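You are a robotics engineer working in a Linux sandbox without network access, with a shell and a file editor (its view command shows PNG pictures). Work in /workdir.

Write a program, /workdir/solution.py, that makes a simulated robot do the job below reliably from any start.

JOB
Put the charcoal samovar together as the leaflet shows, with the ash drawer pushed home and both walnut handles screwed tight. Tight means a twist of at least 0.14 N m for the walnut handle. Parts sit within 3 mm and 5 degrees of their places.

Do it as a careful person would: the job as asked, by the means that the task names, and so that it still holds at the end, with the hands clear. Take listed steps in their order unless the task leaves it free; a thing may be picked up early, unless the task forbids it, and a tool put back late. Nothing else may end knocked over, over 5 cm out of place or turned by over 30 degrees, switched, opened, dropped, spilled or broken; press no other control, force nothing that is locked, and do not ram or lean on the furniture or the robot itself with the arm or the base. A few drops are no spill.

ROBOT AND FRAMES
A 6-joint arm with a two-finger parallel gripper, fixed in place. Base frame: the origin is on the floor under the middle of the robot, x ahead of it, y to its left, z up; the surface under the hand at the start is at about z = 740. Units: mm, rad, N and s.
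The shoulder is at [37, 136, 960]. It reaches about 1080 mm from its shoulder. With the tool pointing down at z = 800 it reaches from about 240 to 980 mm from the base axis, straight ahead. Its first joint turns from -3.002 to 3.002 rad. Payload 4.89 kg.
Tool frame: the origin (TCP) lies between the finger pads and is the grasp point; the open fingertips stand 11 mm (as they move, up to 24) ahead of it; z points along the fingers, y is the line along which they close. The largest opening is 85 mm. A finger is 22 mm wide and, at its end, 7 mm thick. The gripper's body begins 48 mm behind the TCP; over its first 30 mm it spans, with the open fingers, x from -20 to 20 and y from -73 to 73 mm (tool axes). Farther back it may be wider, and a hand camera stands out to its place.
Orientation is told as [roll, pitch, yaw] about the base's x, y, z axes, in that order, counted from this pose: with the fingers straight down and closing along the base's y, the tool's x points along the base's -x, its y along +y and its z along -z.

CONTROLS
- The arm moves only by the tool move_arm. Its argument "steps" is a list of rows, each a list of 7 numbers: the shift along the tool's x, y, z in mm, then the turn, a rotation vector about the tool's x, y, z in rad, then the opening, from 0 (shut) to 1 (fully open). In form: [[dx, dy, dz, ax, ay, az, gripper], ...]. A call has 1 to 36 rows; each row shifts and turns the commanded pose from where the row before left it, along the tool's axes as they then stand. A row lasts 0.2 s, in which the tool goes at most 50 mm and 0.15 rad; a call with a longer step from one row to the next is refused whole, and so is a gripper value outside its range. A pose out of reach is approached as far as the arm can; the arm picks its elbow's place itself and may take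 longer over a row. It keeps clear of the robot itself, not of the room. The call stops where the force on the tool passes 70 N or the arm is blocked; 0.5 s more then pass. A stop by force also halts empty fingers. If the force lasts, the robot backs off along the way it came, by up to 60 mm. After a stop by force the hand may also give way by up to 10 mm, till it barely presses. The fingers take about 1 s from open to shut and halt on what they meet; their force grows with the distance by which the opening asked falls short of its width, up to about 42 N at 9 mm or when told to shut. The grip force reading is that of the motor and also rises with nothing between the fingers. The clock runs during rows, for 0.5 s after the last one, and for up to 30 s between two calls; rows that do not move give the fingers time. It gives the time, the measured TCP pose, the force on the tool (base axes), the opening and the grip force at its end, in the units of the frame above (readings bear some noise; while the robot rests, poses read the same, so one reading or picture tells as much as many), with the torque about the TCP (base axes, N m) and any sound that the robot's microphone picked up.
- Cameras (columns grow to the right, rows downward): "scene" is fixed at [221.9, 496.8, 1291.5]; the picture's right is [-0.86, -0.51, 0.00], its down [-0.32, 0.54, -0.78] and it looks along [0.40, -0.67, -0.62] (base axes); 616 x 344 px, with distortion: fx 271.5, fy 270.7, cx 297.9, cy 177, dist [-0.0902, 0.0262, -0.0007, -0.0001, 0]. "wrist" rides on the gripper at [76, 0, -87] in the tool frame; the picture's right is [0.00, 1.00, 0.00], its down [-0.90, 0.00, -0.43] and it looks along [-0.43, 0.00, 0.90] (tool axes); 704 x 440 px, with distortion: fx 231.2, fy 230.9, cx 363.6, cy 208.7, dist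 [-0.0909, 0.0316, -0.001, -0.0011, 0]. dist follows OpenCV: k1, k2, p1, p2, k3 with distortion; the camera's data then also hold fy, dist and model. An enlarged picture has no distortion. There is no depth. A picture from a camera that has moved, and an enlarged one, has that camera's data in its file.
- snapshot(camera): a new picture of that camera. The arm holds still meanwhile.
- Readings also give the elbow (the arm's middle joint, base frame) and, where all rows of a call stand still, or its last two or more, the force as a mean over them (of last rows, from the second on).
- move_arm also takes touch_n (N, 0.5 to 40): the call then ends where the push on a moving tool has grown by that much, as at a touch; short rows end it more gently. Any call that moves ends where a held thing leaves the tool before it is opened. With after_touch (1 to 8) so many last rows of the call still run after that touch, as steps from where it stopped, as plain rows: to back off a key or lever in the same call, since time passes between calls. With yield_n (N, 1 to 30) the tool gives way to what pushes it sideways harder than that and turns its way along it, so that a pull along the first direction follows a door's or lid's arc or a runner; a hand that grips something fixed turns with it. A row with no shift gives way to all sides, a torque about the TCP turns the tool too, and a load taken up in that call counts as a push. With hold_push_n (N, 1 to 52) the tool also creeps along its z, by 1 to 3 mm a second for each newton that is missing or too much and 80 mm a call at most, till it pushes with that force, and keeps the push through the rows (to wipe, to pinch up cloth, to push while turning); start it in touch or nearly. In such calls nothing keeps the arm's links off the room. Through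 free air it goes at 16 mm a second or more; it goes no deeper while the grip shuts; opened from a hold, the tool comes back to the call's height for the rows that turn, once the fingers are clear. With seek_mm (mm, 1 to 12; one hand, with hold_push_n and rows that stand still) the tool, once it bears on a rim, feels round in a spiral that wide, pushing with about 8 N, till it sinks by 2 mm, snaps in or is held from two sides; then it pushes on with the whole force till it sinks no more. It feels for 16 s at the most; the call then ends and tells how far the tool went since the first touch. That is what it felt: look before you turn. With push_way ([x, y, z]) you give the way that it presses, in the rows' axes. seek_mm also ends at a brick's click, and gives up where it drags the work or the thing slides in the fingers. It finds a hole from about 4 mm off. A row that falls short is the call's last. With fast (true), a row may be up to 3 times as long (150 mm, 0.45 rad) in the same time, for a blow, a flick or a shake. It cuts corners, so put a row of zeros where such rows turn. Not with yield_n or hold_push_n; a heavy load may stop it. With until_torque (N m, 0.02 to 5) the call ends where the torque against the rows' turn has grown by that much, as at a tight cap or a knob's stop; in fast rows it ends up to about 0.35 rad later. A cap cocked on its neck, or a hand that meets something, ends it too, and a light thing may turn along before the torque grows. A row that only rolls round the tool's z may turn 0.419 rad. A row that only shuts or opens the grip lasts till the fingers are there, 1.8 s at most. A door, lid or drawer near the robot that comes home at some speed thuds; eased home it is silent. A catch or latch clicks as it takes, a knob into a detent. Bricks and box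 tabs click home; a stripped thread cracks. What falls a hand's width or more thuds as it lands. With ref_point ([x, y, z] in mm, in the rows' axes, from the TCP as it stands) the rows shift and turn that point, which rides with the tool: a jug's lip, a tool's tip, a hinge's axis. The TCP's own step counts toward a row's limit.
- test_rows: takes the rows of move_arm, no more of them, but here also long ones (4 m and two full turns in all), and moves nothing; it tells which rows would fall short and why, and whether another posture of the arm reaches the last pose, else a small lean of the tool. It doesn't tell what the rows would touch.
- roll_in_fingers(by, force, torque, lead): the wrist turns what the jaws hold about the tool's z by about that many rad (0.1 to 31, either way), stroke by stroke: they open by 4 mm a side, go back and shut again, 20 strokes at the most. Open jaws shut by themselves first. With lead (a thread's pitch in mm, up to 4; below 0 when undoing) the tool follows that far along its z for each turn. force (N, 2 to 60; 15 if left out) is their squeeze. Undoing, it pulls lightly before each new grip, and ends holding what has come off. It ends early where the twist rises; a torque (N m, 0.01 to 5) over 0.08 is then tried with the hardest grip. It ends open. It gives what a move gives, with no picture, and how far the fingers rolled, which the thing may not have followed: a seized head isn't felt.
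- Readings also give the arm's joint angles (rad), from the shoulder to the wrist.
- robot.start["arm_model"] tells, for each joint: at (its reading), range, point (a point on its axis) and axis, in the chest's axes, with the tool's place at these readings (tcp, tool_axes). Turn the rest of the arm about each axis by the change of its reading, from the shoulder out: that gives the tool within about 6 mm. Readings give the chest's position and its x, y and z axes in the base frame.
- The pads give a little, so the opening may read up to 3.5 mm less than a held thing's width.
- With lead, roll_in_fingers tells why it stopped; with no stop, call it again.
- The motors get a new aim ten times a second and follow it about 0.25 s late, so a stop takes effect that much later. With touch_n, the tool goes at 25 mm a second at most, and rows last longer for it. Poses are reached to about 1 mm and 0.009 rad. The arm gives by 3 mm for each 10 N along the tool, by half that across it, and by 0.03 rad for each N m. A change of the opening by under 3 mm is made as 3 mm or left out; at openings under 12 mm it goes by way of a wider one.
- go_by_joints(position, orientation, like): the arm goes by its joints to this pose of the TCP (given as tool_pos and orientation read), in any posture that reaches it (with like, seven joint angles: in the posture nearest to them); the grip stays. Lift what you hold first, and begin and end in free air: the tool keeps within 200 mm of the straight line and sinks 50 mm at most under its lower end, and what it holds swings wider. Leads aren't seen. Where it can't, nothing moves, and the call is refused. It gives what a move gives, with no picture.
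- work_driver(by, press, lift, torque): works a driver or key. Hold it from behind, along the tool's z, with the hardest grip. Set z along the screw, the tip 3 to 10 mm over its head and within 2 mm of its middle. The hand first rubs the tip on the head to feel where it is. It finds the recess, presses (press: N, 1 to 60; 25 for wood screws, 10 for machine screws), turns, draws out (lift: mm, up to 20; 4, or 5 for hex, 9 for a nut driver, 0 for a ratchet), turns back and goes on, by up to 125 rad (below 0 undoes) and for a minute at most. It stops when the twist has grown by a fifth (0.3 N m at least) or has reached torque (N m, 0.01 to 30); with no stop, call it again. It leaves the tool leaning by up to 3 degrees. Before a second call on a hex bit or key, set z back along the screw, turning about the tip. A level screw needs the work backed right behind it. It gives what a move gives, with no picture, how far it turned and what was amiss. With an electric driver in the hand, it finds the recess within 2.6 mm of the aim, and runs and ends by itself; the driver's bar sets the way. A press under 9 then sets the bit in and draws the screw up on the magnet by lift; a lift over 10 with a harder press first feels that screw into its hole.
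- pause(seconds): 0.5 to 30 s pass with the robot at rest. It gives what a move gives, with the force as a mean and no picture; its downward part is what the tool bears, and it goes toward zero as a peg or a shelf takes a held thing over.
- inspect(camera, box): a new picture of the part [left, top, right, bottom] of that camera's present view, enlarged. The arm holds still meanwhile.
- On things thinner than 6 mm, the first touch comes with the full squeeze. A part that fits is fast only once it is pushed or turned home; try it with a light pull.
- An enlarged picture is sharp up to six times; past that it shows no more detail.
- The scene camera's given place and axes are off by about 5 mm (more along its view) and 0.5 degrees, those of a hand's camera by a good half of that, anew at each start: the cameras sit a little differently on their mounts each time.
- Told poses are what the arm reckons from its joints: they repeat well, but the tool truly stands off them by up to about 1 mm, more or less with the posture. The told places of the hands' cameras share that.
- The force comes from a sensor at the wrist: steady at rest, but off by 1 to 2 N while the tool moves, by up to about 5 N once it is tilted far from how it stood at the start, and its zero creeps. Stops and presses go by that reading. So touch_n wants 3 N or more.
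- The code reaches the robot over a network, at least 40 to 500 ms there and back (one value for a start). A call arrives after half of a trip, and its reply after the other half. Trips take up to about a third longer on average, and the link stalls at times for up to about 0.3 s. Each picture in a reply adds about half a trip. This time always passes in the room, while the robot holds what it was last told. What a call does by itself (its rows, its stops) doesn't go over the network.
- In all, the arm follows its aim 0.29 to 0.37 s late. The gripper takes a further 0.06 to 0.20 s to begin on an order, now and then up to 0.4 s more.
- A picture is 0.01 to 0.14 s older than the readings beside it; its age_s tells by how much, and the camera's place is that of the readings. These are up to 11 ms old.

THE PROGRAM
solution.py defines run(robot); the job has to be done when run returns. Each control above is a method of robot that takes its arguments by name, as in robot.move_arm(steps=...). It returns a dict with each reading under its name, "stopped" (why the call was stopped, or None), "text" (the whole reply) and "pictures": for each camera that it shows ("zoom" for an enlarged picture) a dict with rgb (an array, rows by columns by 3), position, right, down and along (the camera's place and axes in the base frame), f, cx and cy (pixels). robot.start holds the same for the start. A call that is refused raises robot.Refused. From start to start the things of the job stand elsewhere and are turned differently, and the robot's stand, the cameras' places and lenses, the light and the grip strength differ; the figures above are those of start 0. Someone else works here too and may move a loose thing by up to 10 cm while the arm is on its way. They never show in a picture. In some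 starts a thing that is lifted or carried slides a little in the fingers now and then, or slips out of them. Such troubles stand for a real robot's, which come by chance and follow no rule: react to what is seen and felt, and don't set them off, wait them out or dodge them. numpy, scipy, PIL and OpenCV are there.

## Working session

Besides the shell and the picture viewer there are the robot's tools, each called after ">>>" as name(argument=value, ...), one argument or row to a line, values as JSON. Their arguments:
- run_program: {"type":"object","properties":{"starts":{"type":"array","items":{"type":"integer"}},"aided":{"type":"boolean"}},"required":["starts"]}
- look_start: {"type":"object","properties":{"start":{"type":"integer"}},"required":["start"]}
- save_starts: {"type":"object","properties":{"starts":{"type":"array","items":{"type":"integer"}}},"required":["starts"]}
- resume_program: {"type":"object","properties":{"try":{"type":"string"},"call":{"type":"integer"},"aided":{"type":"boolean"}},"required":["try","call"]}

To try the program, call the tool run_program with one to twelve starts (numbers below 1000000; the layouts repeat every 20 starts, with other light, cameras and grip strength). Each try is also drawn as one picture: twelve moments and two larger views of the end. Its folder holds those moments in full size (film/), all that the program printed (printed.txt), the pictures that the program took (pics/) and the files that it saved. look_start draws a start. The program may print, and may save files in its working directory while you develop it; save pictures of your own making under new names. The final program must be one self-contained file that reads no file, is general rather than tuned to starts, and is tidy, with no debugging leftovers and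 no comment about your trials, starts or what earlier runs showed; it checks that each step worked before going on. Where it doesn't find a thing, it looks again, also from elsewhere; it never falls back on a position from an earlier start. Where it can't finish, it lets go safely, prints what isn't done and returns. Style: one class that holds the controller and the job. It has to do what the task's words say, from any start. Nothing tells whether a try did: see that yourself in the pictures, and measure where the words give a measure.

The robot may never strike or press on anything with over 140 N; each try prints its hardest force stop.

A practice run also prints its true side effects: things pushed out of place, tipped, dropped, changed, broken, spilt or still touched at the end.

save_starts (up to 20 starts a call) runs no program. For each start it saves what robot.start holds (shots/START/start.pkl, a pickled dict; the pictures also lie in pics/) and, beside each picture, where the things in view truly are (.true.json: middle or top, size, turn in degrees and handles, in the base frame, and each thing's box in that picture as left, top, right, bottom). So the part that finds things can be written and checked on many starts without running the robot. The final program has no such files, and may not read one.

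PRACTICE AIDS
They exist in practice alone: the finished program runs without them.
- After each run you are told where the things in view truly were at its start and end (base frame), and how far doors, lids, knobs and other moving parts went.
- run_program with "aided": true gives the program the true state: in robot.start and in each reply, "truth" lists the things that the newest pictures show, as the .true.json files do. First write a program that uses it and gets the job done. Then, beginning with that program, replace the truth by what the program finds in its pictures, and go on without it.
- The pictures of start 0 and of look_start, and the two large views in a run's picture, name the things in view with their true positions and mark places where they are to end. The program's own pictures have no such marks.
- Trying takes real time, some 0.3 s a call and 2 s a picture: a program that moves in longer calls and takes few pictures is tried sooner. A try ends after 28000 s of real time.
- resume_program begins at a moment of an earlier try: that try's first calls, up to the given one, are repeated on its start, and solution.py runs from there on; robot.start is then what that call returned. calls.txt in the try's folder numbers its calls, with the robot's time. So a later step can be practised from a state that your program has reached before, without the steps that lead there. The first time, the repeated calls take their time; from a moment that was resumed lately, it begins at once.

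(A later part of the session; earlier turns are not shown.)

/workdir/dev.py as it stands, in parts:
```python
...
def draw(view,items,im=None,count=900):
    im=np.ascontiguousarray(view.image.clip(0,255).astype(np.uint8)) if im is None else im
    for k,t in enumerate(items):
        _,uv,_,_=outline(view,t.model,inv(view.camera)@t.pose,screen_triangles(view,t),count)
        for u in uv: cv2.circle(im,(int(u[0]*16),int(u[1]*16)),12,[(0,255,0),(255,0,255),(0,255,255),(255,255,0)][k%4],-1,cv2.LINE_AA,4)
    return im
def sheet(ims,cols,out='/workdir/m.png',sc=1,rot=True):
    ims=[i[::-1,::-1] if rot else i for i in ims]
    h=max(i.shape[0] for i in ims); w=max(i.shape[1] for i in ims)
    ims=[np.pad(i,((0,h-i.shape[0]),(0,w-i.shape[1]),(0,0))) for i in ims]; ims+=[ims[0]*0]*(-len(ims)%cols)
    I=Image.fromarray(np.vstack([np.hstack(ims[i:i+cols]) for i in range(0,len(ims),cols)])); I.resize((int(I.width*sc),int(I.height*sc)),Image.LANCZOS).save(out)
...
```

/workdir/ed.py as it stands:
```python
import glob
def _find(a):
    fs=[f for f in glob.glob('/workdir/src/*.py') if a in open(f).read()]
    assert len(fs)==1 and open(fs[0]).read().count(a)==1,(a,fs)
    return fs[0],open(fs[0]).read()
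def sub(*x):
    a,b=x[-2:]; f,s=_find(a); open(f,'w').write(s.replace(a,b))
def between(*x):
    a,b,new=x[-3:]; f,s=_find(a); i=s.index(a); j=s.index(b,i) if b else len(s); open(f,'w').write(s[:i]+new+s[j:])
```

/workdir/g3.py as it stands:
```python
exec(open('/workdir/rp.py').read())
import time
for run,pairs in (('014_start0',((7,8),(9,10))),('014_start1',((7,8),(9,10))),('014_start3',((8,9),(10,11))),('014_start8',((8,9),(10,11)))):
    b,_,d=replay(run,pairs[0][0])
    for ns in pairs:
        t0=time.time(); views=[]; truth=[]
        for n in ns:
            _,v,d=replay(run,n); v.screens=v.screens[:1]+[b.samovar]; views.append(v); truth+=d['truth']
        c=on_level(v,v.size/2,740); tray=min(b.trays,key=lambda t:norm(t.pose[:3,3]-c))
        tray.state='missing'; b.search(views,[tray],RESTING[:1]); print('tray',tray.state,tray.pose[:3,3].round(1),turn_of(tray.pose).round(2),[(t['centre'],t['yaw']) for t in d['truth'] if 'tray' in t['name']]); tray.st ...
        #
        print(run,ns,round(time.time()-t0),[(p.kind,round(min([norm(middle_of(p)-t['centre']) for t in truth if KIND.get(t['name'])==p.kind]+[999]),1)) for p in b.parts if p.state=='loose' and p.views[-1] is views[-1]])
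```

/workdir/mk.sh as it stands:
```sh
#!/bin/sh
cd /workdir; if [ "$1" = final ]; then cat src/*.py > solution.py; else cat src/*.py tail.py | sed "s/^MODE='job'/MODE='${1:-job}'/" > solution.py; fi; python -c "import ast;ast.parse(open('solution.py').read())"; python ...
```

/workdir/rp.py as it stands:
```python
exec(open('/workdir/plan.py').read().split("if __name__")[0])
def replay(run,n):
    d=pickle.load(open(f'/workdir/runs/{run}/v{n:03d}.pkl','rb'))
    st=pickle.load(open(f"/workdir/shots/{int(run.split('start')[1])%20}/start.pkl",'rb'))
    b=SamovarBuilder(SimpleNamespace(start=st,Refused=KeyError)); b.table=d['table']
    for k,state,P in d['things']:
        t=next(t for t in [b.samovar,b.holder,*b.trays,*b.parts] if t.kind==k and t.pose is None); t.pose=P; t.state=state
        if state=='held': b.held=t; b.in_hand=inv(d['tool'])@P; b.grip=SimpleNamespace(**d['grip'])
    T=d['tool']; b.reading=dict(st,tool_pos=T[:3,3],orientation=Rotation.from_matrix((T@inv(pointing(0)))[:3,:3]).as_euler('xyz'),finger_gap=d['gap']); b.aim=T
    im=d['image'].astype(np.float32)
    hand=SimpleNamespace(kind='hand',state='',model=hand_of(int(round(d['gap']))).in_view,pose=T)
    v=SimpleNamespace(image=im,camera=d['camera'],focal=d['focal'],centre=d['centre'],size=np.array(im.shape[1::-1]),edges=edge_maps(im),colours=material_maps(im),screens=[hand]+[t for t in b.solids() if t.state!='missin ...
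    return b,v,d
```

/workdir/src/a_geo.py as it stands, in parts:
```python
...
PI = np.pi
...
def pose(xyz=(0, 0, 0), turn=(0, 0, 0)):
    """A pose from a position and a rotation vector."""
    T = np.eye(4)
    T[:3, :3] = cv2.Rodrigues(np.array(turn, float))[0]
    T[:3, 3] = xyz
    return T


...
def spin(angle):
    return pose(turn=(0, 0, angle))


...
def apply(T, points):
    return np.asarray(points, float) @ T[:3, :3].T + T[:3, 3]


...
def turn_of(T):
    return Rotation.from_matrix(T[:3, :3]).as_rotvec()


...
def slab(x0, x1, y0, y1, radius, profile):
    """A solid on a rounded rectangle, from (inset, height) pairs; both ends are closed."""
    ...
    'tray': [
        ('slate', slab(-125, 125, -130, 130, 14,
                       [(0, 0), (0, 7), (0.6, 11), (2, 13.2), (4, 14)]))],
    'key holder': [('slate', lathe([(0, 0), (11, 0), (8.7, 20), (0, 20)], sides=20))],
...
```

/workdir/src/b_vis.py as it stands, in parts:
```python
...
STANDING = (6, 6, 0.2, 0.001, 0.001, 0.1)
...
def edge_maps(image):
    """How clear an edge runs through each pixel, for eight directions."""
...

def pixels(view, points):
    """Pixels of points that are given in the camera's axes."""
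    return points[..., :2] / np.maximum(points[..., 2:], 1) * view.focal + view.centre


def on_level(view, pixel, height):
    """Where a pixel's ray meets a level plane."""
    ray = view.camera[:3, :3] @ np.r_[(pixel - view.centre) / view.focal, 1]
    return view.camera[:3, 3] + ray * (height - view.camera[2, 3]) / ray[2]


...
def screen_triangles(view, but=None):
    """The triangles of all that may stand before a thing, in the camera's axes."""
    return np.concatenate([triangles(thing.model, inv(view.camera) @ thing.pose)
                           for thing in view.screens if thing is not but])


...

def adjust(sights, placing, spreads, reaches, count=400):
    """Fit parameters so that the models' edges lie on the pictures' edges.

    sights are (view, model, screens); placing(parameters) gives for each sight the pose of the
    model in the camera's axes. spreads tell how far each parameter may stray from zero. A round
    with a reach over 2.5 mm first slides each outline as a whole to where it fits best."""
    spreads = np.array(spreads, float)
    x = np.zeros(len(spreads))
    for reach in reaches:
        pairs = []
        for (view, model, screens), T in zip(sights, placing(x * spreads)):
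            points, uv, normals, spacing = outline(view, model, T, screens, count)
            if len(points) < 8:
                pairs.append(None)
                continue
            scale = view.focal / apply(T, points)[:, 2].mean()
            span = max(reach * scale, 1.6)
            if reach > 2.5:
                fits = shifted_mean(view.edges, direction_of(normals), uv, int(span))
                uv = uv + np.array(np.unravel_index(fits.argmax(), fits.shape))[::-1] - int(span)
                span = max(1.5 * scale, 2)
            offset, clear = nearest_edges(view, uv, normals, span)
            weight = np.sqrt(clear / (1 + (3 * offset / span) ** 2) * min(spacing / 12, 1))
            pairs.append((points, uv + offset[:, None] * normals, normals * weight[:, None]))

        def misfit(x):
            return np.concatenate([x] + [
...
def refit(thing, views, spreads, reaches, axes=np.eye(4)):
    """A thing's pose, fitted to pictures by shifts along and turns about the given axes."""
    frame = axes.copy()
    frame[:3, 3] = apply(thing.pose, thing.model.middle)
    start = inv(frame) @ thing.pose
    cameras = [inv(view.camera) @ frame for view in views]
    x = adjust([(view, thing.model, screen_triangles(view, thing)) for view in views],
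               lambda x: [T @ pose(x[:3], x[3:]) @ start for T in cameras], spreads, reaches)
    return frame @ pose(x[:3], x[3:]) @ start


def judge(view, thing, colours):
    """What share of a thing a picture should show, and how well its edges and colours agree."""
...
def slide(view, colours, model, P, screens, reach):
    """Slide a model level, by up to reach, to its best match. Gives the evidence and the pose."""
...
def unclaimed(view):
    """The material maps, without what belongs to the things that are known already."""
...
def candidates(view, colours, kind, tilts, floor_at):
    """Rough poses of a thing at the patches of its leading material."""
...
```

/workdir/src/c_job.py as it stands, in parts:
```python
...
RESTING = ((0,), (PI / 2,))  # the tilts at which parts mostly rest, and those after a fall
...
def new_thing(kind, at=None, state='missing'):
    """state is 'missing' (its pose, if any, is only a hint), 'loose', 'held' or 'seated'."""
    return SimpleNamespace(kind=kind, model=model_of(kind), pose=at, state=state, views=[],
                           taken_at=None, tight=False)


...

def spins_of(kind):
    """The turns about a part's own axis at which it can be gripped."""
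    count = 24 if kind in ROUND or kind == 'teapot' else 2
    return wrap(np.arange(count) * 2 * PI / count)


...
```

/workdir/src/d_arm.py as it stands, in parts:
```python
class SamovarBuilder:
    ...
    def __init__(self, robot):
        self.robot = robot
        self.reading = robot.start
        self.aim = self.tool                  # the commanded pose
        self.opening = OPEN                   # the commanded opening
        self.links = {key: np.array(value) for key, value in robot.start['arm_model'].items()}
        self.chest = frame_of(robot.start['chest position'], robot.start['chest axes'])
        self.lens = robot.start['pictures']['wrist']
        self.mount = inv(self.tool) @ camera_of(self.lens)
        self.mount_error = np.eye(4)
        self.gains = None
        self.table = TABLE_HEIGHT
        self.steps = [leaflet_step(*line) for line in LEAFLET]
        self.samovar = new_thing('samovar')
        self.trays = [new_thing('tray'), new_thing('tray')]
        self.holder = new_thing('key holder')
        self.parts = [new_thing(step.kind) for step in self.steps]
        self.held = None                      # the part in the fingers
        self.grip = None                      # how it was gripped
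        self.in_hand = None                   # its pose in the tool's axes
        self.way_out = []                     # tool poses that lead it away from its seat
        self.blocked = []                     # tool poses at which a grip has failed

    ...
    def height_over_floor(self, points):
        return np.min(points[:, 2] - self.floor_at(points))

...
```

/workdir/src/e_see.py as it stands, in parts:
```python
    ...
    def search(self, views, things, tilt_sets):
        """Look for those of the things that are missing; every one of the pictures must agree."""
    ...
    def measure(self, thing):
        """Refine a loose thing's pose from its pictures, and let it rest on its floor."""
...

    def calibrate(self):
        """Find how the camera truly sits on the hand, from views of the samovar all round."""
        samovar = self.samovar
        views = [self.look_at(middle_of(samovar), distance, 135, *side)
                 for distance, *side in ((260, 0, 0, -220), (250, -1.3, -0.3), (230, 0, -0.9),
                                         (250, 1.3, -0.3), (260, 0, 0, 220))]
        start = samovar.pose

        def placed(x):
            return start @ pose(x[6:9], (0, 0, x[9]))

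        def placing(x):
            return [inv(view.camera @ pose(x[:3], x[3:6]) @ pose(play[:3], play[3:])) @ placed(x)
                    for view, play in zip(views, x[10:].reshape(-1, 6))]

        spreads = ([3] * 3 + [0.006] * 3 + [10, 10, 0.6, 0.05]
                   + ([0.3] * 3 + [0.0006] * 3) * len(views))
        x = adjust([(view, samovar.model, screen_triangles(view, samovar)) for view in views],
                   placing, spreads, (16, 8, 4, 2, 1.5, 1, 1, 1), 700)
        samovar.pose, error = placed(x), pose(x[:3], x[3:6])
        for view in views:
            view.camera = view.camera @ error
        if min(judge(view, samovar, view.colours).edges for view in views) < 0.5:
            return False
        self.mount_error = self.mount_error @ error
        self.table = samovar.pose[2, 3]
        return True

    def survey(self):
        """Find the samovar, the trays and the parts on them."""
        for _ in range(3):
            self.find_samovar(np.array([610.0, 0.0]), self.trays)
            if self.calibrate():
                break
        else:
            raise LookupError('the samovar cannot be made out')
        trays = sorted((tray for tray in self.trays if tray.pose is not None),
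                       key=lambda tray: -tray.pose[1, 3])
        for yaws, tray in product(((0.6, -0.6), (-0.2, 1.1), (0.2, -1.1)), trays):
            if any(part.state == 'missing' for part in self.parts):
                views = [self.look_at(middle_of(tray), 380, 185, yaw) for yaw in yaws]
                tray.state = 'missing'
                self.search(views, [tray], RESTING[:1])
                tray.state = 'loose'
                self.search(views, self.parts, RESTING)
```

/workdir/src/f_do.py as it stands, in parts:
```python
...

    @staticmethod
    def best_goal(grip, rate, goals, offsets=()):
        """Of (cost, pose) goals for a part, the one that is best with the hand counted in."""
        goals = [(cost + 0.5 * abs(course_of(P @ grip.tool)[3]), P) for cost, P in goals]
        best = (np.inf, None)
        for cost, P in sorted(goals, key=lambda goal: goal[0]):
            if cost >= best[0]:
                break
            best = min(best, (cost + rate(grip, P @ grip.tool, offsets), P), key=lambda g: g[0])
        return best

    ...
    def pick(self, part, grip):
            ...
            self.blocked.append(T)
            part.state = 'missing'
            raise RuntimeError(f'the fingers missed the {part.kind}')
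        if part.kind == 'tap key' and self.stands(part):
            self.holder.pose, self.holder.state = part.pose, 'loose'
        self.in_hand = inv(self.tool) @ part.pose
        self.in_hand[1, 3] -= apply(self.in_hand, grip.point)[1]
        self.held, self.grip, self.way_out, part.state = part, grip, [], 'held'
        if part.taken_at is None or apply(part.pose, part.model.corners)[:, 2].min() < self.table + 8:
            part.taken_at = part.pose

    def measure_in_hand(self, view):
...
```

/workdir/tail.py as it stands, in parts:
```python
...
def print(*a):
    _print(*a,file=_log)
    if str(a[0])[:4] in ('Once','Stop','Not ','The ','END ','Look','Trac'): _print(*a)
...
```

View /workdir/m.png

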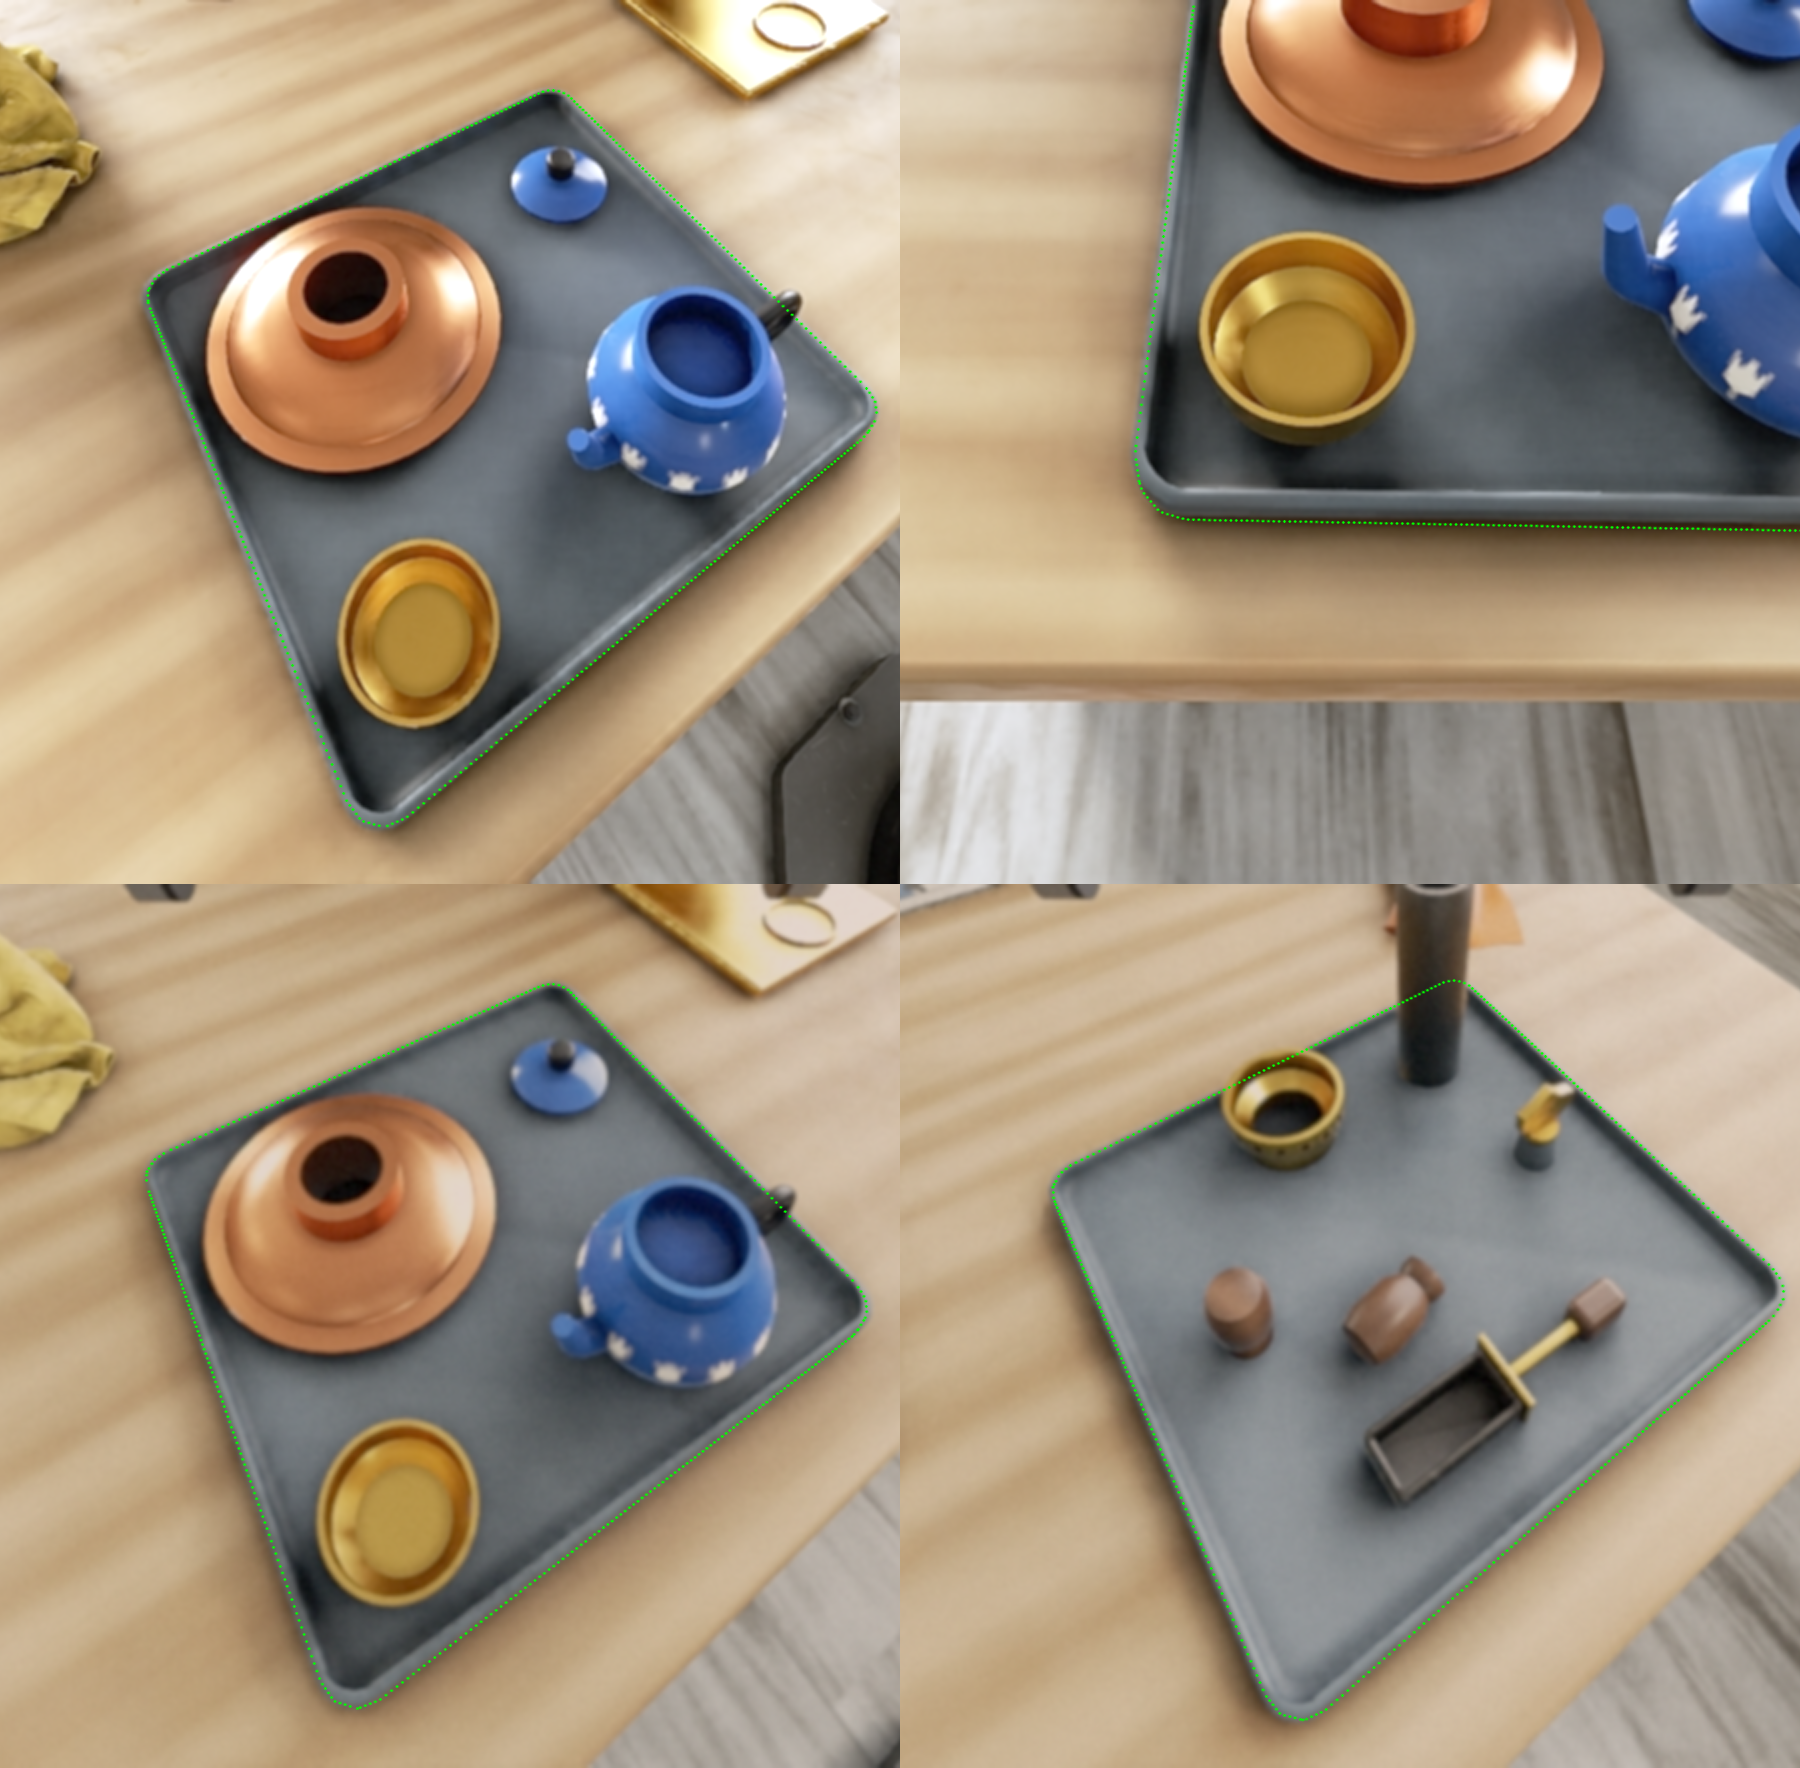

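```bash
cd /workdir; python - <<'E'
from ed import *
sub("""        ('slate', slab(-125, 125, -130, 130, 14,
                       [(0, 0), (0, 7), (0.6, 11), (2, 13.2), (4, 14)]))],""","""        ('slate', slab(-125, 125, -130, 130, 14,
                       [(0, 0), (0, 7), (0.6, 11), (2, 13.2), (4, 14), (16, 14)])[:-1])],""")
E
cat > g5.py <<'E'
exec(open('/workdir/rp.py').read())
import time
for run in ('014_start0','014_start1','014_start3','014_start8'):
    t0=time.time(); b,v,d=replay(run,1); v.screens=v.screens[:1]
    for t in (b.samovar,*b.trays): t.state='missing'; t.pose=None
    things=[b.samovar,*b.trays]; b.search([v],things,RESTING[:1])
    print(round(time.time()-t0),[(t.state,t.pose is not None and t.pose[:3,3].round(0).tolist()+[round(np.degrees(turn_of(t.pose)[2]))],t.pose is not None and [round(float(x),2) for x in vars(judge(v,t,v.colours)).values()]) for t in things],[(t['centre'],t['yaw']) for t in d['truth'] if 'tray' in t['name']])
E
python g5.py; python g3.py | grep tray
```

```text
2 [('loose', [699.0, -22.0, 740.0, 0], [1.0, 0.8, 0.65]), ('loose', [503.0, -310.0, 740.0, 175], [0.82, 0.9, 0.65]), ('loose', [495.0, 274.0, 740.0, 0], [0.88, 0.84, 0.53])] []
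2 [('loose', [641.0, 30.0, 740.0, 0], [1.0, 0.8, 0.74]), ('loose', [440.0, -263.0, 740.0, 90], [0.73, 0.84, 0.64]), ('loose', [436.0, 319.0, 740.0, 90], [0.6, 0.92, 0.75])] []
2 [('loose', [791.0, -116.0, 740.0, 0], [0.78, 0.7, 0.81]), ('loose', [595.0, 186.0, 740.0, -3], [1.0, 0.84, 0.59]), ('loose', [601.0, -418.0, 740.0, 1], [0.54, 0.91, 0.35])] [([601.0, 181.0, 747.0], -93.0)]
3 [('loose', [689.0, -120.0, 740.0, 0], [1.0, 0.76, 0.74]), ('loose', [499.0, 163.0, 740.0, 0], [1.0, 0.87, 0.51]), ('loose', [486.0, -415.0, 740.0, 178], [0.67, 0.86, 0.6])] [([498.0, 162.0, 747.0], -90.0)]
tray loose [489.4 272.3 740.1] [0.   0.   0.03] [([489.0, 274.0, 747.0], -91.0)]
tray loose [ 499.8 -302.9  740.1] [ 0.    0.   -0.09] [([498.0, -303.0, 752.0], -95.0)]
tray loose [439.1 309.7 740.1] [-0.    0.   -1.57] [([444.0, 314.0, 747.0], -90.0)]
tray loose [ 452.  -260.7  740. ] [-0.    0.   -3.14] [([450.0, -260.0, 752.0], -90.0)]
tray loose [597.4 182.8 740.2] [-0.    0.    3.11] [([601.0, 181.0, 747.0], -93.0)]
tray loose [ 597.8 -407.7  740.1] [-0.    0.   -0.03] [([600.0, -410.0, 752.0], -90.0)]
tray loose [497.3 161.5 739.4] [0. 0. 0.] [([498.0, 162.0, 747.0], -90.0)]
tray loose [ 490.2 -408.7  739.4] [ 0.   -0.   -0.04] [([494.0, -408.0, 752.0], -92.0)]
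```

```bash
cd /workdir; cat > g6.py <<'E'
exec(open('/workdir/rp.py').read())
ims=[]
for run,ns in (('014_start0',(7,8)),('014_start1',(7,8)),('014_start3',(8,9))):
    b,_,d=replay(run,ns[0]); views=[]
    for n in ns:
        _,v,d=replay(run,n); v.screens=v.screens[:1]+[b.samovar]; views.append(v)
    c=on_level(v,v.size/2,740); tray=min(b.trays,key=lambda t:norm(t.pose[:3,3]-c))
    print(run,[(t['centre'],t['yaw'],t['size']) for t in d['truth'] if 'tray' in t['name']])
    for P in [tray.pose]+list(candidates(v,unclaimed(v),'tray',(0,),b.floor_at)):
        t=new_thing('tray',P); t.views=views; b.measure(t)
        print(P[:2,3].round(1),np.degrees(turn_of(P)[2]).round(1),'->',t.pose[:2,3].round(1),np.degrees(turn_of(t.pose)[2]).round(1),[[round(float(x),2) for x in vars(judge(w,t,w.colours)).values()] for w in views],[round(slide(w,unclaimed(w),t.model,t.pose,screen_triangles(w),0)[0]) for w in views])
    tray.state='missing'; b.search(views,[tray],RESTING[:1])
    ims+=[draw(w,[tray],count=300) for w in views]
sheet(ims,2)
E
python g6.py
```

```text
014_start0 [([489.0, 274.0, 747.0], -91.0, [260.0, 250.0, 14.0])]
[488.7 268.6] 1.9 -> [489.3 271.4] 1.6 [[1.0, 0.79, 0.48], [1.0, 0.79, 0.5]] [8182, 8561]
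[476.  278.2] 90.0 -> [478.8 276.7] 89.3 [[1.0, 0.56, 0.33], [1.0, 0.71, 0.31]] [4825, 5927]
[348.5 266.8] -172.0 -> [347.1 266.4] -172.3 [[0.7, 0.44, 0.49], [0.68, 0.34, 0.56]] [3896, 4311]
[346.7 265.3] -171.7 -> [347.2 265.8] -171.8 [[0.7, 0.42, 0.49], [0.68, 0.33, 0.57]] [3730, 4322]
[444.1 276.4] -90.0 -> [447.4 277.1] -90.7 [[0.93, 0.31, 0.19], [0.93, 0.47, 0.21]] [1004, 2431]
014_start1 [([444.0, 314.0, 747.0], -90.0, [260.0, 250.0, 14.0])]
[442.2 307.9] -90.3 -> [439.9 312.2] -90.2 [[1.0, 0.67, 0.48], [1.0, 0.63, 0.51]] [8156, 7716]
[419.8 314.6] 90.0 -> [423.2 315.6] 89.7 [[1.0, 0.42, 0.35], [0.96, 0.58, 0.38]] [3747, 5403]
[303.8 301.1] -168.3 -> [303.5 305.5] -168.8 [[0.66, 0.38, 0.49], [0.66, 0.26, 0.64]] [3666, 4220]
[304.6 304.6] -172.0 -> [301.1 305.1] -172.5 [[0.66, 0.45, 0.55], [0.66, 0.35, 0.59]] [3992, 4287]
[395.  314.9] -90.0 -> [397.2 315.7] -90.3 [[0.9, 0.32, 0.24], [0.89, 0.47, 0.28]] [1698, 3110]
014_start3 [([601.0, 181.0, 747.0], -93.0, [260.0, 250.0, 14.0])]
[591.9 182.1] 177.6 -> [597.4 183.6] 177.5 [[1.0, 0.69, 0.4], [1.0, 0.69, 0.49]] [7344, 8162]
[590.2 183. ] 87.7 -> [592.1 182.3] 86.7 [[1.0, 0.44, 0.41], [1.0, 0.57, 0.36]] [4936, 5081]
[460.3 180.3] -173.8 -> [459.4 177.1] -173.8 [[0.7, 0.34, 0.44], [0.67, 0.28, 0.52]] [2990, 3309]
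[459.9 179.6] -175.7 -> [458.  178.8] -175.7 [[0.7, 0.35, 0.46], [0.67, 0.29, 0.49]] [3254, 3228]
[463.2 179.4] 98.3 -> [463.1 179.4] 98.2 [[0.79, 0.31, 0.49], [0.75, 0.26, 0.44]] [3567, 2927]
```

View /workdir/m.png

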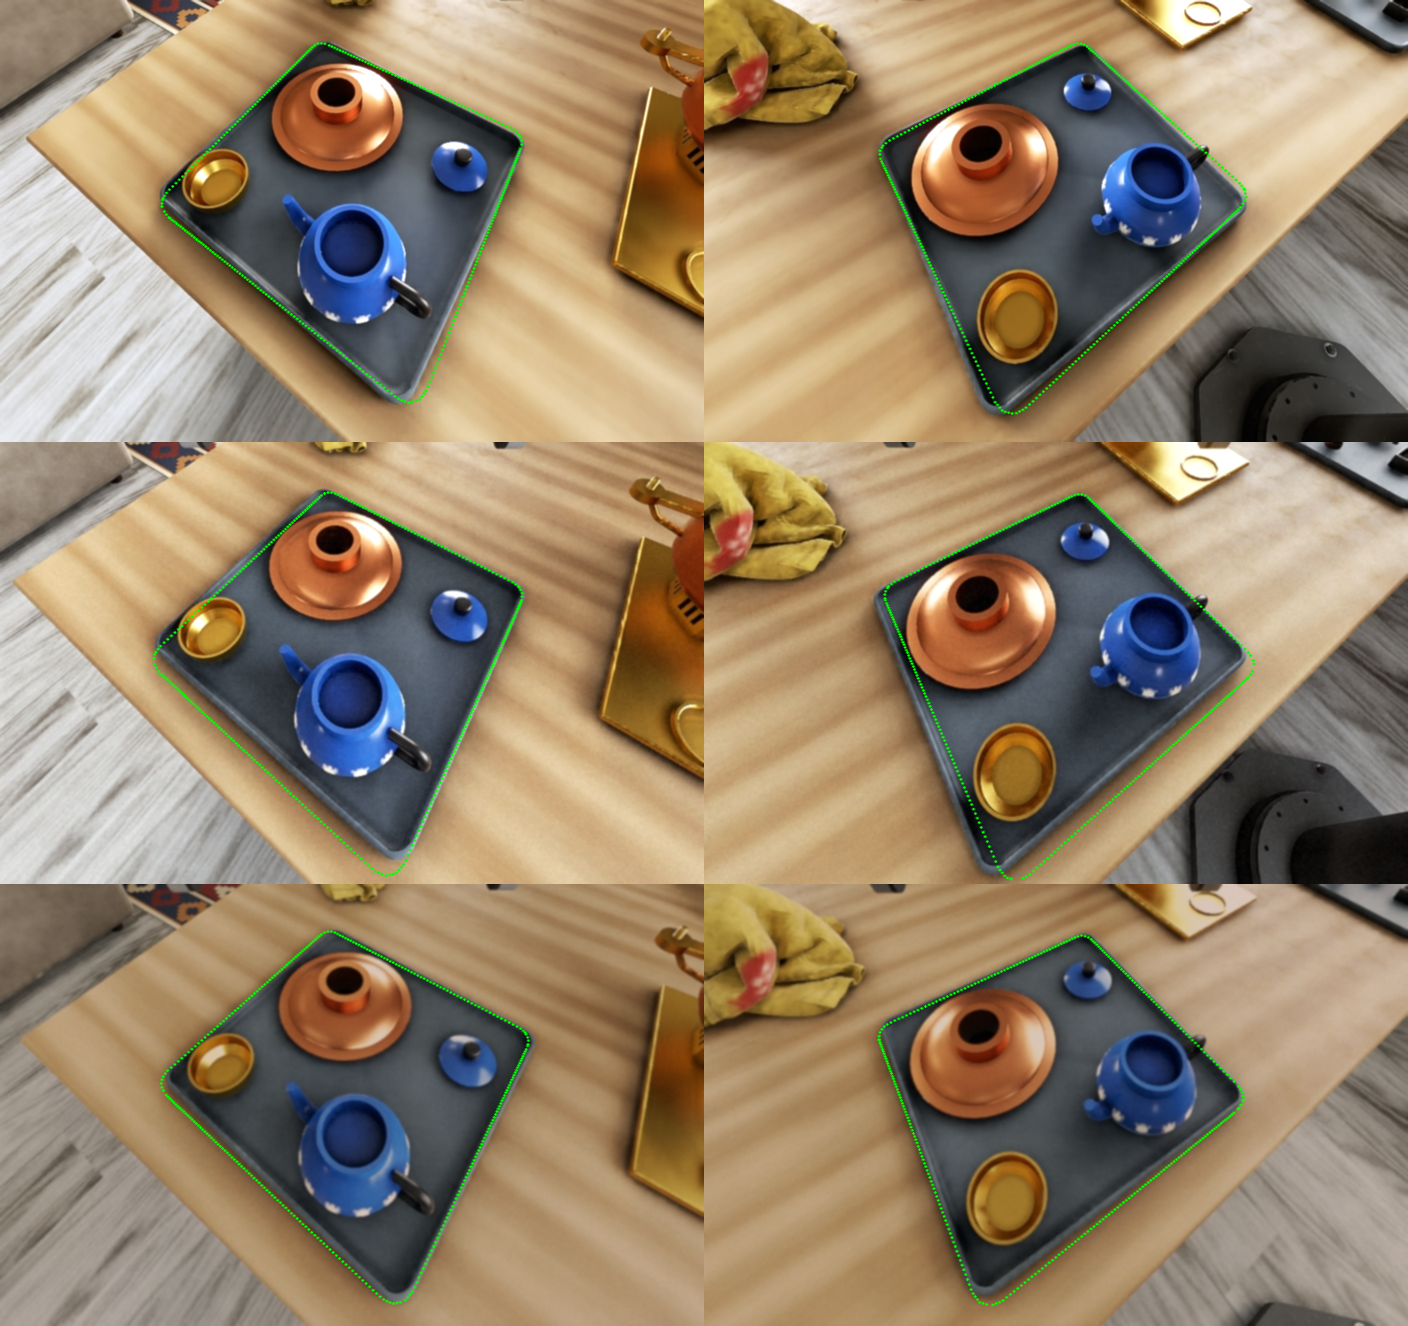

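```bash
cd /workdir; python - <<'E'
from ed import *
sub("""def adjust(sights, placing, spreads, reaches, count=400):""","""def adjust(sights, placing, spreads, reaches, count=400, slides=True):""")
sub("""    model in the camera's axes. spreads tell how far each parameter may stray from zero. A round
    with a reach over 2.5 mm first slides each outline as a whole to where it fits best.""","""    model in the camera's axes. spreads tell how far each parameter may stray from zero. With
    slides, a round with a reach over 2.5 mm first shifts each outline to where it fits best.""")
sub("            if reach > 2.5:\n","            if slides and reach > 2.5:\n")
sub("""               lambda x: [T @ pose(x[:3], x[3:]) @ start for T in cameras], spreads, reaches)
""","""               lambda x: [T @ pose(x[:3], x[3:]) @ start for T in cameras], spreads, reaches,
               slides=thing.kind != 'tray')
""")
sub("""    def calibrate(self):""","""    @staticmethod
    def measure_tray(tray, views):
        \"\"\"Refine a tray's pose; it is nearly square, so a quarter turn is tried as well.\"\"\"
        trials = [new_thing('tray', tray.pose @ spin(turn)) for turn in (0, PI / 2)]
        for trial in trials:
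            trial.pose = refit(trial, views, STANDING, (25, 20, 15, 10, 6, 3, 2))
        tray.pose = max(trials, key=lambda trial: sum(judge(view, trial, view.colours).edges
                                                      for view in views)).pose

    def calibrate(self):""")
sub("""                tray.state = 'missing'
                self.search(views, [tray], RESTING[:1])
                tray.state = 'loose'
""","""                tray.pose[2, 3] = self.table
                self.measure_tray(tray, views)
""")
E
cat > g3.py <<'E'
exec(open('/workdir/rp.py').read())
import time
rng=np.random.default_rng(0)
for run,pairs in (('014_start0',((7,8),(9,10))),('014_start1',((7,8),(9,10))),('014_start3',((8,9),(10,11))),('014_start8',((8,9),(10,11)))):
    b,_,d=replay(run,pairs[0][0])
    for ns in pairs:
        t0=time.time(); views=[]; truth=[]
        for n in ns:
            _,v,d=replay(run,n); v.screens=v.screens[:1]+[b.samovar]; views.append(v); truth+=d['truth']
        c=on_level(v,v.size/2,740); tray=min(b.trays,key=lambda t:norm(t.pose[:3,3]-c)); P=tray.pose
        tr=min((t for t in d['truth'] if 'tray' in t['name']),key=lambda t:norm(t['centre']-c)); out=[]
        for k in range(5):
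            tray.pose=pose((*(tr['centre'][:2]+rng.normal(0,8,2)),740),(0,0,np.radians(tr['yaw']+90*k+rng.normal(0,3))))
            b.measure_tray(tray,views); out.append((*(tray.pose[:2,3]-tr['centre'][:2]).round(1).tolist(),round(float((np.degrees(turn_of(tray.pose)[2])-tr['yaw'])%180-90),1)))
        print(run,ns,round(time.time()-t0),out)
E
python g3.py
```

```text
014_start0 (7, 8) 1 [(2.9, -0.5, 0.2), (2.9, -0.5, 0.2), (2.9, -0.5, 0.2), (2.9, -0.6, 0.2), (-25.0, -2.5, 89.2)]
014_start0 (9, 10) 1 [(1.6, 0.6, 0.2), (1.6, 0.6, 0.2), (1.6, 0.6, 0.2), (1.6, 0.6, 0.2), (1.6, 0.6, 0.2)]
014_start1 (7, 8) 1 [(4.4, -0.8, -0.1), (4.5, -0.7, -0.1), (4.5, -0.8, -0.1), (4.5, -1.0, -0.1), (4.5, -0.7, -0.1)]
014_start1 (9, 10) 1 [(2.1, 0.2, 0.0), (2.1, 0.1, 0.0), (2.1, 0.2, 0.0), (2.1, 0.2, 0.0), (2.1, 0.1, 0.0)]
014_start3 (8, 9) 1 [(4.5, -0.2, -0.3), (4.6, 0.1, -0.3), (4.6, 0.1, -0.3), (0.2, 0.3, -0.2), (4.6, -0.0, -0.3)]
014_start3 (10, 11) 1 [(1.2, 0.9, 0.0), (4.6, 0.8, -0.0), (3.3, 0.7, -0.7), (1.2, 0.9, 0.0), (4.6, 0.8, 0.0)]
014_start8 (8, 9) 1 [(3.5, -0.8, 0.2), (3.5, -1.0, 0.2), (3.5, -1.0, 0.2), (3.5, -0.9, 0.2), (3.5, -1.0, 0.2)]
014_start8 (10, 11) 1 [(-0.5, 0.2, -0.1), (-4.1, 0.2, -0.1), (3.1, -0.1, -0.1), (3.1, -0.1, -0.1), (3.1, -0.1, -0.1)]
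```

```bash
cd /workdir; python - <<'E'
from ed import *
sub("""        trials = [new_thing('tray', tray.pose @ spin(turn)) for turn in (0, PI / 2)]
""","""        views = [by_warmth(view) for view in views]
        trials = [new_thing('tray', tray.pose @ spin(turn)) for turn in (0, PI / 2)]
""")
sub("""def pixels(view, points):""","""def by_warmth(view):
    \"\"\"The view with only its warm and cold hues, in which shadows and glints make no edges.\"\"\"
    warmth = np.log((view.image[..., :1] + 5) / (view.image[..., 2:] + 5)).clip(0, 0.4)
    image = np.repeat(150 * warmth, 3, axis=2)
    return SimpleNamespace(**{**vars(view), 'image': image, 'edges': edge_maps(image)})


def pixels(view, points):""")
E
python g3.py
```

```text
014_start0 (7, 8) 2 [(0.4, 0.5, 0.3), (0.4, 0.5, 0.3), (0.4, 0.5, 0.3), (0.4, 0.5, 0.3), (0.4, 0.4, 0.2)]
014_start0 (9, 10) 2 [(-0.5, -0.5, 0.2), (-0.5, -0.5, 0.2), (-0.5, -0.5, 0.2), (-0.5, -0.5, 0.2), (-0.5, -0.5, 0.2)]
014_start1 (7, 8) 2 [(0.0, -0.1, -0.1), (0.0, -0.1, -0.1), (0.0, -0.1, -0.1), (0.1, -0.2, -0.1), (0.0, -0.1, -0.1)]
014_start1 (9, 10) 2 [(-0.1, -0.3, 0.0), (-0.1, -0.3, 0.0), (-0.1, -0.3, 0.0), (-0.1, -0.3, 0.0), (-0.1, -0.4, 0.0)]
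014_start3 (8, 9) 2 [(0.1, -1.0, -0.2), (0.1, -0.9, -0.2), (0.1, -0.9, -0.2), (0.1, -0.9, -0.2), (0.1, -0.9, -0.2)]
014_start3 (10, 11) 2 [(0.4, 0.4, 0.0), (0.4, 0.5, 0.0), (0.4, 0.4, 0.0), (0.4, 0.4, 0.0), (0.4, 0.4, 0.0)]
014_start8 (8, 9) 2 [(-0.7, -0.7, 0.2), (-0.7, -0.7, 0.2), (-0.7, -0.7, 0.2), (-0.7, -0.7, 0.2), (-0.7, -0.7, 0.2)]
014_start8 (10, 11) 2 [(-1.3, -0.9, -0.1), (-1.3, -0.9, -0.1), (-1.3, -0.9, -0.1), (-1.3, -0.9, -0.1), (-1.3, -0.9, -0.1)]
```

```bash
cd /workdir; python - <<'E'
from ed import *
sub("""        if part.taken_at is None or apply(part.pose, part.model.corners)[:, 2].min() < self.table + 8:
            part.taken_at = part.pose
""","""        if part.taken_at is None or self.height_over_floor(corners_of(part)) < 4:
            part.taken_at = part.pose
""")
sub("""def spins_of(kind):""","""def corners_of(thing):
    return apply(thing.pose, thing.model.corners)


def spins_of(kind):""")
import glob,re
for f in glob.glob('src/[def]_*.py'):
    s=open(f).read()
    for n in ('thing','part','self.held'): s=s.replace(f'apply({n}.pose, {n}.model.corners)',f'corners_of({n})')
    open(f,'w').write(s)
E
./mk.sh; awk 'length>100{print FILENAME": "FNR}' src/*.py
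```

```text
(no output)
```

>>> run_program(
  starts=[0,1,3,8],
  aided=true,
)

```text
start 0: the program ran to its end; ended at 991 s after 239 calls; force stops 0; side effects: none; picture: runs/015_start0/film.png
truly, at the start (base frame, mm): ash drawer middle [418.0, -296.0, 756.0], turned -95.0 degrees; drip bowl middle [405.0, 360.0, 758.0], turned -91.0 degrees; fire pipe middle [571.0, -385.0, 811.0], turned -95.0 degrees; tank lid middle [534.0, 321.0, 765.0], turned -91.0 degrees; pierced crown middle [582.0, -235.0, 761.0], turned -95.0 degrees; enamel teapot middle [417.0, 222.0, 778.0], turned -91.0 degrees; enamel teapot lid middle [548.0, 188.0, 759.0], turned -91.0 degrees; tap key middle [490.0, -388.0, 772.0], turned -95.0 degrees; walnut handle middle [504.0, -224.0, 766.0], turned 85.0 degrees; walnut handle middle [468.0, -275.0, 757.0], turned -83.0 degrees; slate samovar tray middle [489.0, 274.0, 747.0], turned -91.0 degrees; charcoal samovar middle [651.0, -20.0, 815.0], turned -90.0 degrees
truly, at the end (base frame, mm): ash drawer middle [664.0, -50.0, 764.0], turned -135.0 degrees; drip bowl middle [566.0, -20.0, 766.0], turned -107.0 degrees; tank lid middle [694.0, -19.0, 905.0], turned -91.0 degrees; pierced crown middle [694.0, -19.0, 943.0], turned -96.0 degrees; enamel teapot middle [694.0, -19.0, 987.0], turned -90.0 degrees; enamel teapot lid middle [694.0, -19.0, 1030.0], turned -91.0 degrees; tap key middle [597.0, -20.0, 843.0], turned -90.0 degrees; walnut handle middle [693.0, -128.0, 880.0], turned 133.0 degrees; walnut handle middle [693.0, 88.0, 880.0], turned -25.0 degrees; charcoal samovar middle [651.0, -20.0, 815.0], turned -90.0 degrees; slate fittings tray middle [498.0, -303.0, 752.0], turned -95.0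 degrees
Once more: the tank lid slipped.
The samovar is put together.
END clock 989.6 cpu 93.847896037

start 1: the program ran to its end; ended at 637 s after 192 calls; force stops 0; side effects: none; picture: runs/015_start1/film.png
truly, at the start (base frame, mm): ash drawer middle [370.0, -259.0, 756.0], turned -90.0 degrees; drip bowl middle [360.0, 399.0, 758.0], turned -90.0 degrees; fire pipe middle [530.0, -335.0, 811.0], turned -90.0 degrees; tank lid middle [489.0, 362.0, 765.0], turned -90.0 degrees; pierced crown middle [528.0, -185.0, 761.0], turned -90.0 degrees; enamel teapot middle [372.0, 262.0, 778.0], turned -90.0 degrees; enamel teapot lid middle [504.0, 229.0, 759.0], turned -90.0 degrees; tap key middle [450.0, -345.0, 772.0], turned -90.0 degrees; walnut handle middle [450.0, -180.0, 766.0], turned 90.0 degrees; walnut handle middle [419.0, -250.0, 757.0], turned -168.0 degrees; slate samovar tray middle [444.0, 314.0, 747.0], turned -90.0 degrees; charcoal samovar middle [601.0, 30.0, 815.0], turned -90.0 degrees
truly, at the end (base frame, mm): drip bowl middle [356.0, 400.0, 758.0], turned -89.0 degrees; fire pipe middle [530.0, -335.0, 811.0], turned -90.0 degrees; tank lid middle [489.0, 362.0, 765.0], turned -90.0 degrees; pierced crown middle [528.0, -185.0, 761.0], turned -90.0 degrees; enamel teapot middle [372.0, 262.0, 778.0], turned -90.0 degrees; tap key middle [450.0, -345.0, 772.0], turned -90.0 degrees; walnut handle middle [450.0, -180.0, 766.0], turned 90.0 degrees; walnut handle middle [420.0, -253.0, 757.0], turned -78.0 degrees; slate samovar tray middle [445.0, 314.0, 747.0], turned -90.0 degrees; yellow t-shirt middle [735.0, 534.0, 775.0], its own corners (two of the hem, then the upper outer ends) [[756.0,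 444.0, 754.0], [769.0, 529.0, 742.0], [807.0, 604.0, 741.0], [645.0, 495.0, 744.0]], the middle of its top edge [694.0, 620.0, 744.0], 22% lying open; charcoal samovar middle [601.0, 30.0, 815.0], turned -90.0 degrees
Once more: the drip bowl slipped.
Once more: a place is out of reach.
Once more: a place is out of reach.
Once more: a place is out of reach.
Once more: a place is out of reach.
Once more: a place is out of reach.
Once more: a place is out of reach.
Once more: a place is out of reach.
Once more: a place is out of reach.
Once more: a place is out of reach.
Stopped: the drip bowl could not be fitted.
Not done: drip bowl, tap key, walnut handle, walnut handle, fire pipe, tank lid, pierced crown, teapot, teapot lid.
END clock 636.5 cpu 187.023456494

start 3: the program ran to its end; ended at 935 s after 233 calls; force stops 0; side effects: none; picture: runs/015_start3/film.png
truly, at the start (base frame, mm): ash drawer middle [520.0, -409.0, 756.0], turned -90.0 degrees; drip bowl middle [521.0, 270.0, 758.0], turned -93.0 degrees; fire pipe middle [680.0, -485.0, 811.0], turned -90.0 degrees; tank lid middle [648.0, 226.0, 765.0], turned -93.0 degrees; pierced crown middle [684.0, -397.0, 761.0], turned -178.0 degrees; enamel teapot middle [526.0, 132.0, 778.0], turned -93.0 degrees; enamel teapot lid middle [656.0, 92.0, 759.0], turned -93.0 degrees; tap key middle [600.0, -495.0, 772.0], turned -90.0 degrees; walnut handle middle [600.0, -330.0, 766.0], turned 90.0 degrees; walnut handle middle [568.0, -385.0, 757.0], turned -77.0 degrees; charcoal samovar middle [751.0, -120.0, 815.0], turned -90.0 degrees; slate samovar tray middle [601.0, 181.0, 747.0], turned -93.0 degrees
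truly, at the end (base frame, mm): ash drawer middle [764.0, -150.0, 764.0], turned -135.0 degrees; drip bowl middle [666.0, -120.0, 766.0], turned -109.0 degrees; tank lid middle [793.0, -119.0, 905.0], turned -98.0 degrees; pierced crown middle [793.0, -118.0, 943.0], turned -176.0 degrees; enamel teapot middle [792.0, -119.0, 987.0], turned -90.0 degrees; enamel teapot lid middle [792.0, -118.0, 1030.0], turned -94.0 degrees; tap key middle [697.0, -119.0, 843.0], turned -90.0 degrees; walnut handle middle [793.0, -228.0, 880.0], turned 143.0 degrees; walnut handle middle [793.0, -12.0, 880.0], turned -25.0 degrees; charcoal samovar middle [750.0, -120.0, 815.0], turned -90.0 degrees; slate fittings tray middle [600.0, -410.0, 752.0], turned -90.0 degrees
The samovar is put together.
END clock 934.5 cpu 91.955698595

start 8: the program ran to its end; ended at 903 s after 225 calls; force stops 0; side effects: none; picture: runs/015_start8/film.png
truly, at the start (base frame, mm): ash drawer middle [414.0, -405.0, 756.0], turned -92.0 degrees; drip bowl middle [413.0, 246.0, 758.0], turned -90.0 degrees; fire pipe middle [571.0, -486.0, 811.0], turned -92.0 degrees; tank lid middle [542.0, 210.0, 765.0], turned -90.0 degrees; pierced crown middle [574.0, -336.0, 761.0], turned -92.0 degrees; enamel teapot middle [427.0, 109.0, 778.0], turned -90.0 degrees; enamel teapot lid middle [559.0, 77.0, 759.0], turned -90.0 degrees; tap key middle [491.0, -493.0, 772.0], turned -92.0 degrees; walnut handle middle [497.0, -329.0, 766.0], turned 88.0 degrees; walnut handle middle [553.0, -406.0, 757.0], turned 108.0 degrees; charcoal samovar middle [651.0, -120.0, 815.0], turned -90.0 degrees; slate samovar tray middle [498.0, 162.0, 747.0], turned -90.0 degrees
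truly, at the end (base frame, mm): ash drawer middle [663.0, -150.0, 764.0], turned -135.0 degrees; drip bowl middle [566.0, -120.0, 766.0], turned -108.0 degrees; tank lid middle [693.0, -121.0, 905.0], turned -84.0 degrees; pierced crown middle [693.0, -120.0, 943.0], turned -94.0 degrees; enamel teapot middle [693.0, -121.0, 987.0], turned -90.0 degrees; enamel teapot lid middle [693.0, -122.0, 1030.0], turned -91.0 degrees; tap key middle [597.0, -120.0, 843.0], turned -90.0 degrees; walnut handle middle [693.0, -228.0, 880.0], turned -103.0 degrees; walnut handle middle [693.0, -12.0, 880.0], turned -117.0 degrees; charcoal samovar middle [651.0, -120.0, 815.0], turned -90.0 degrees; slate fittings tray middle [494.0, -408.0, 752.0], turned -92.0 degrees
The samovar is put together.
END clock 902.9 cpu 93.310591991
```

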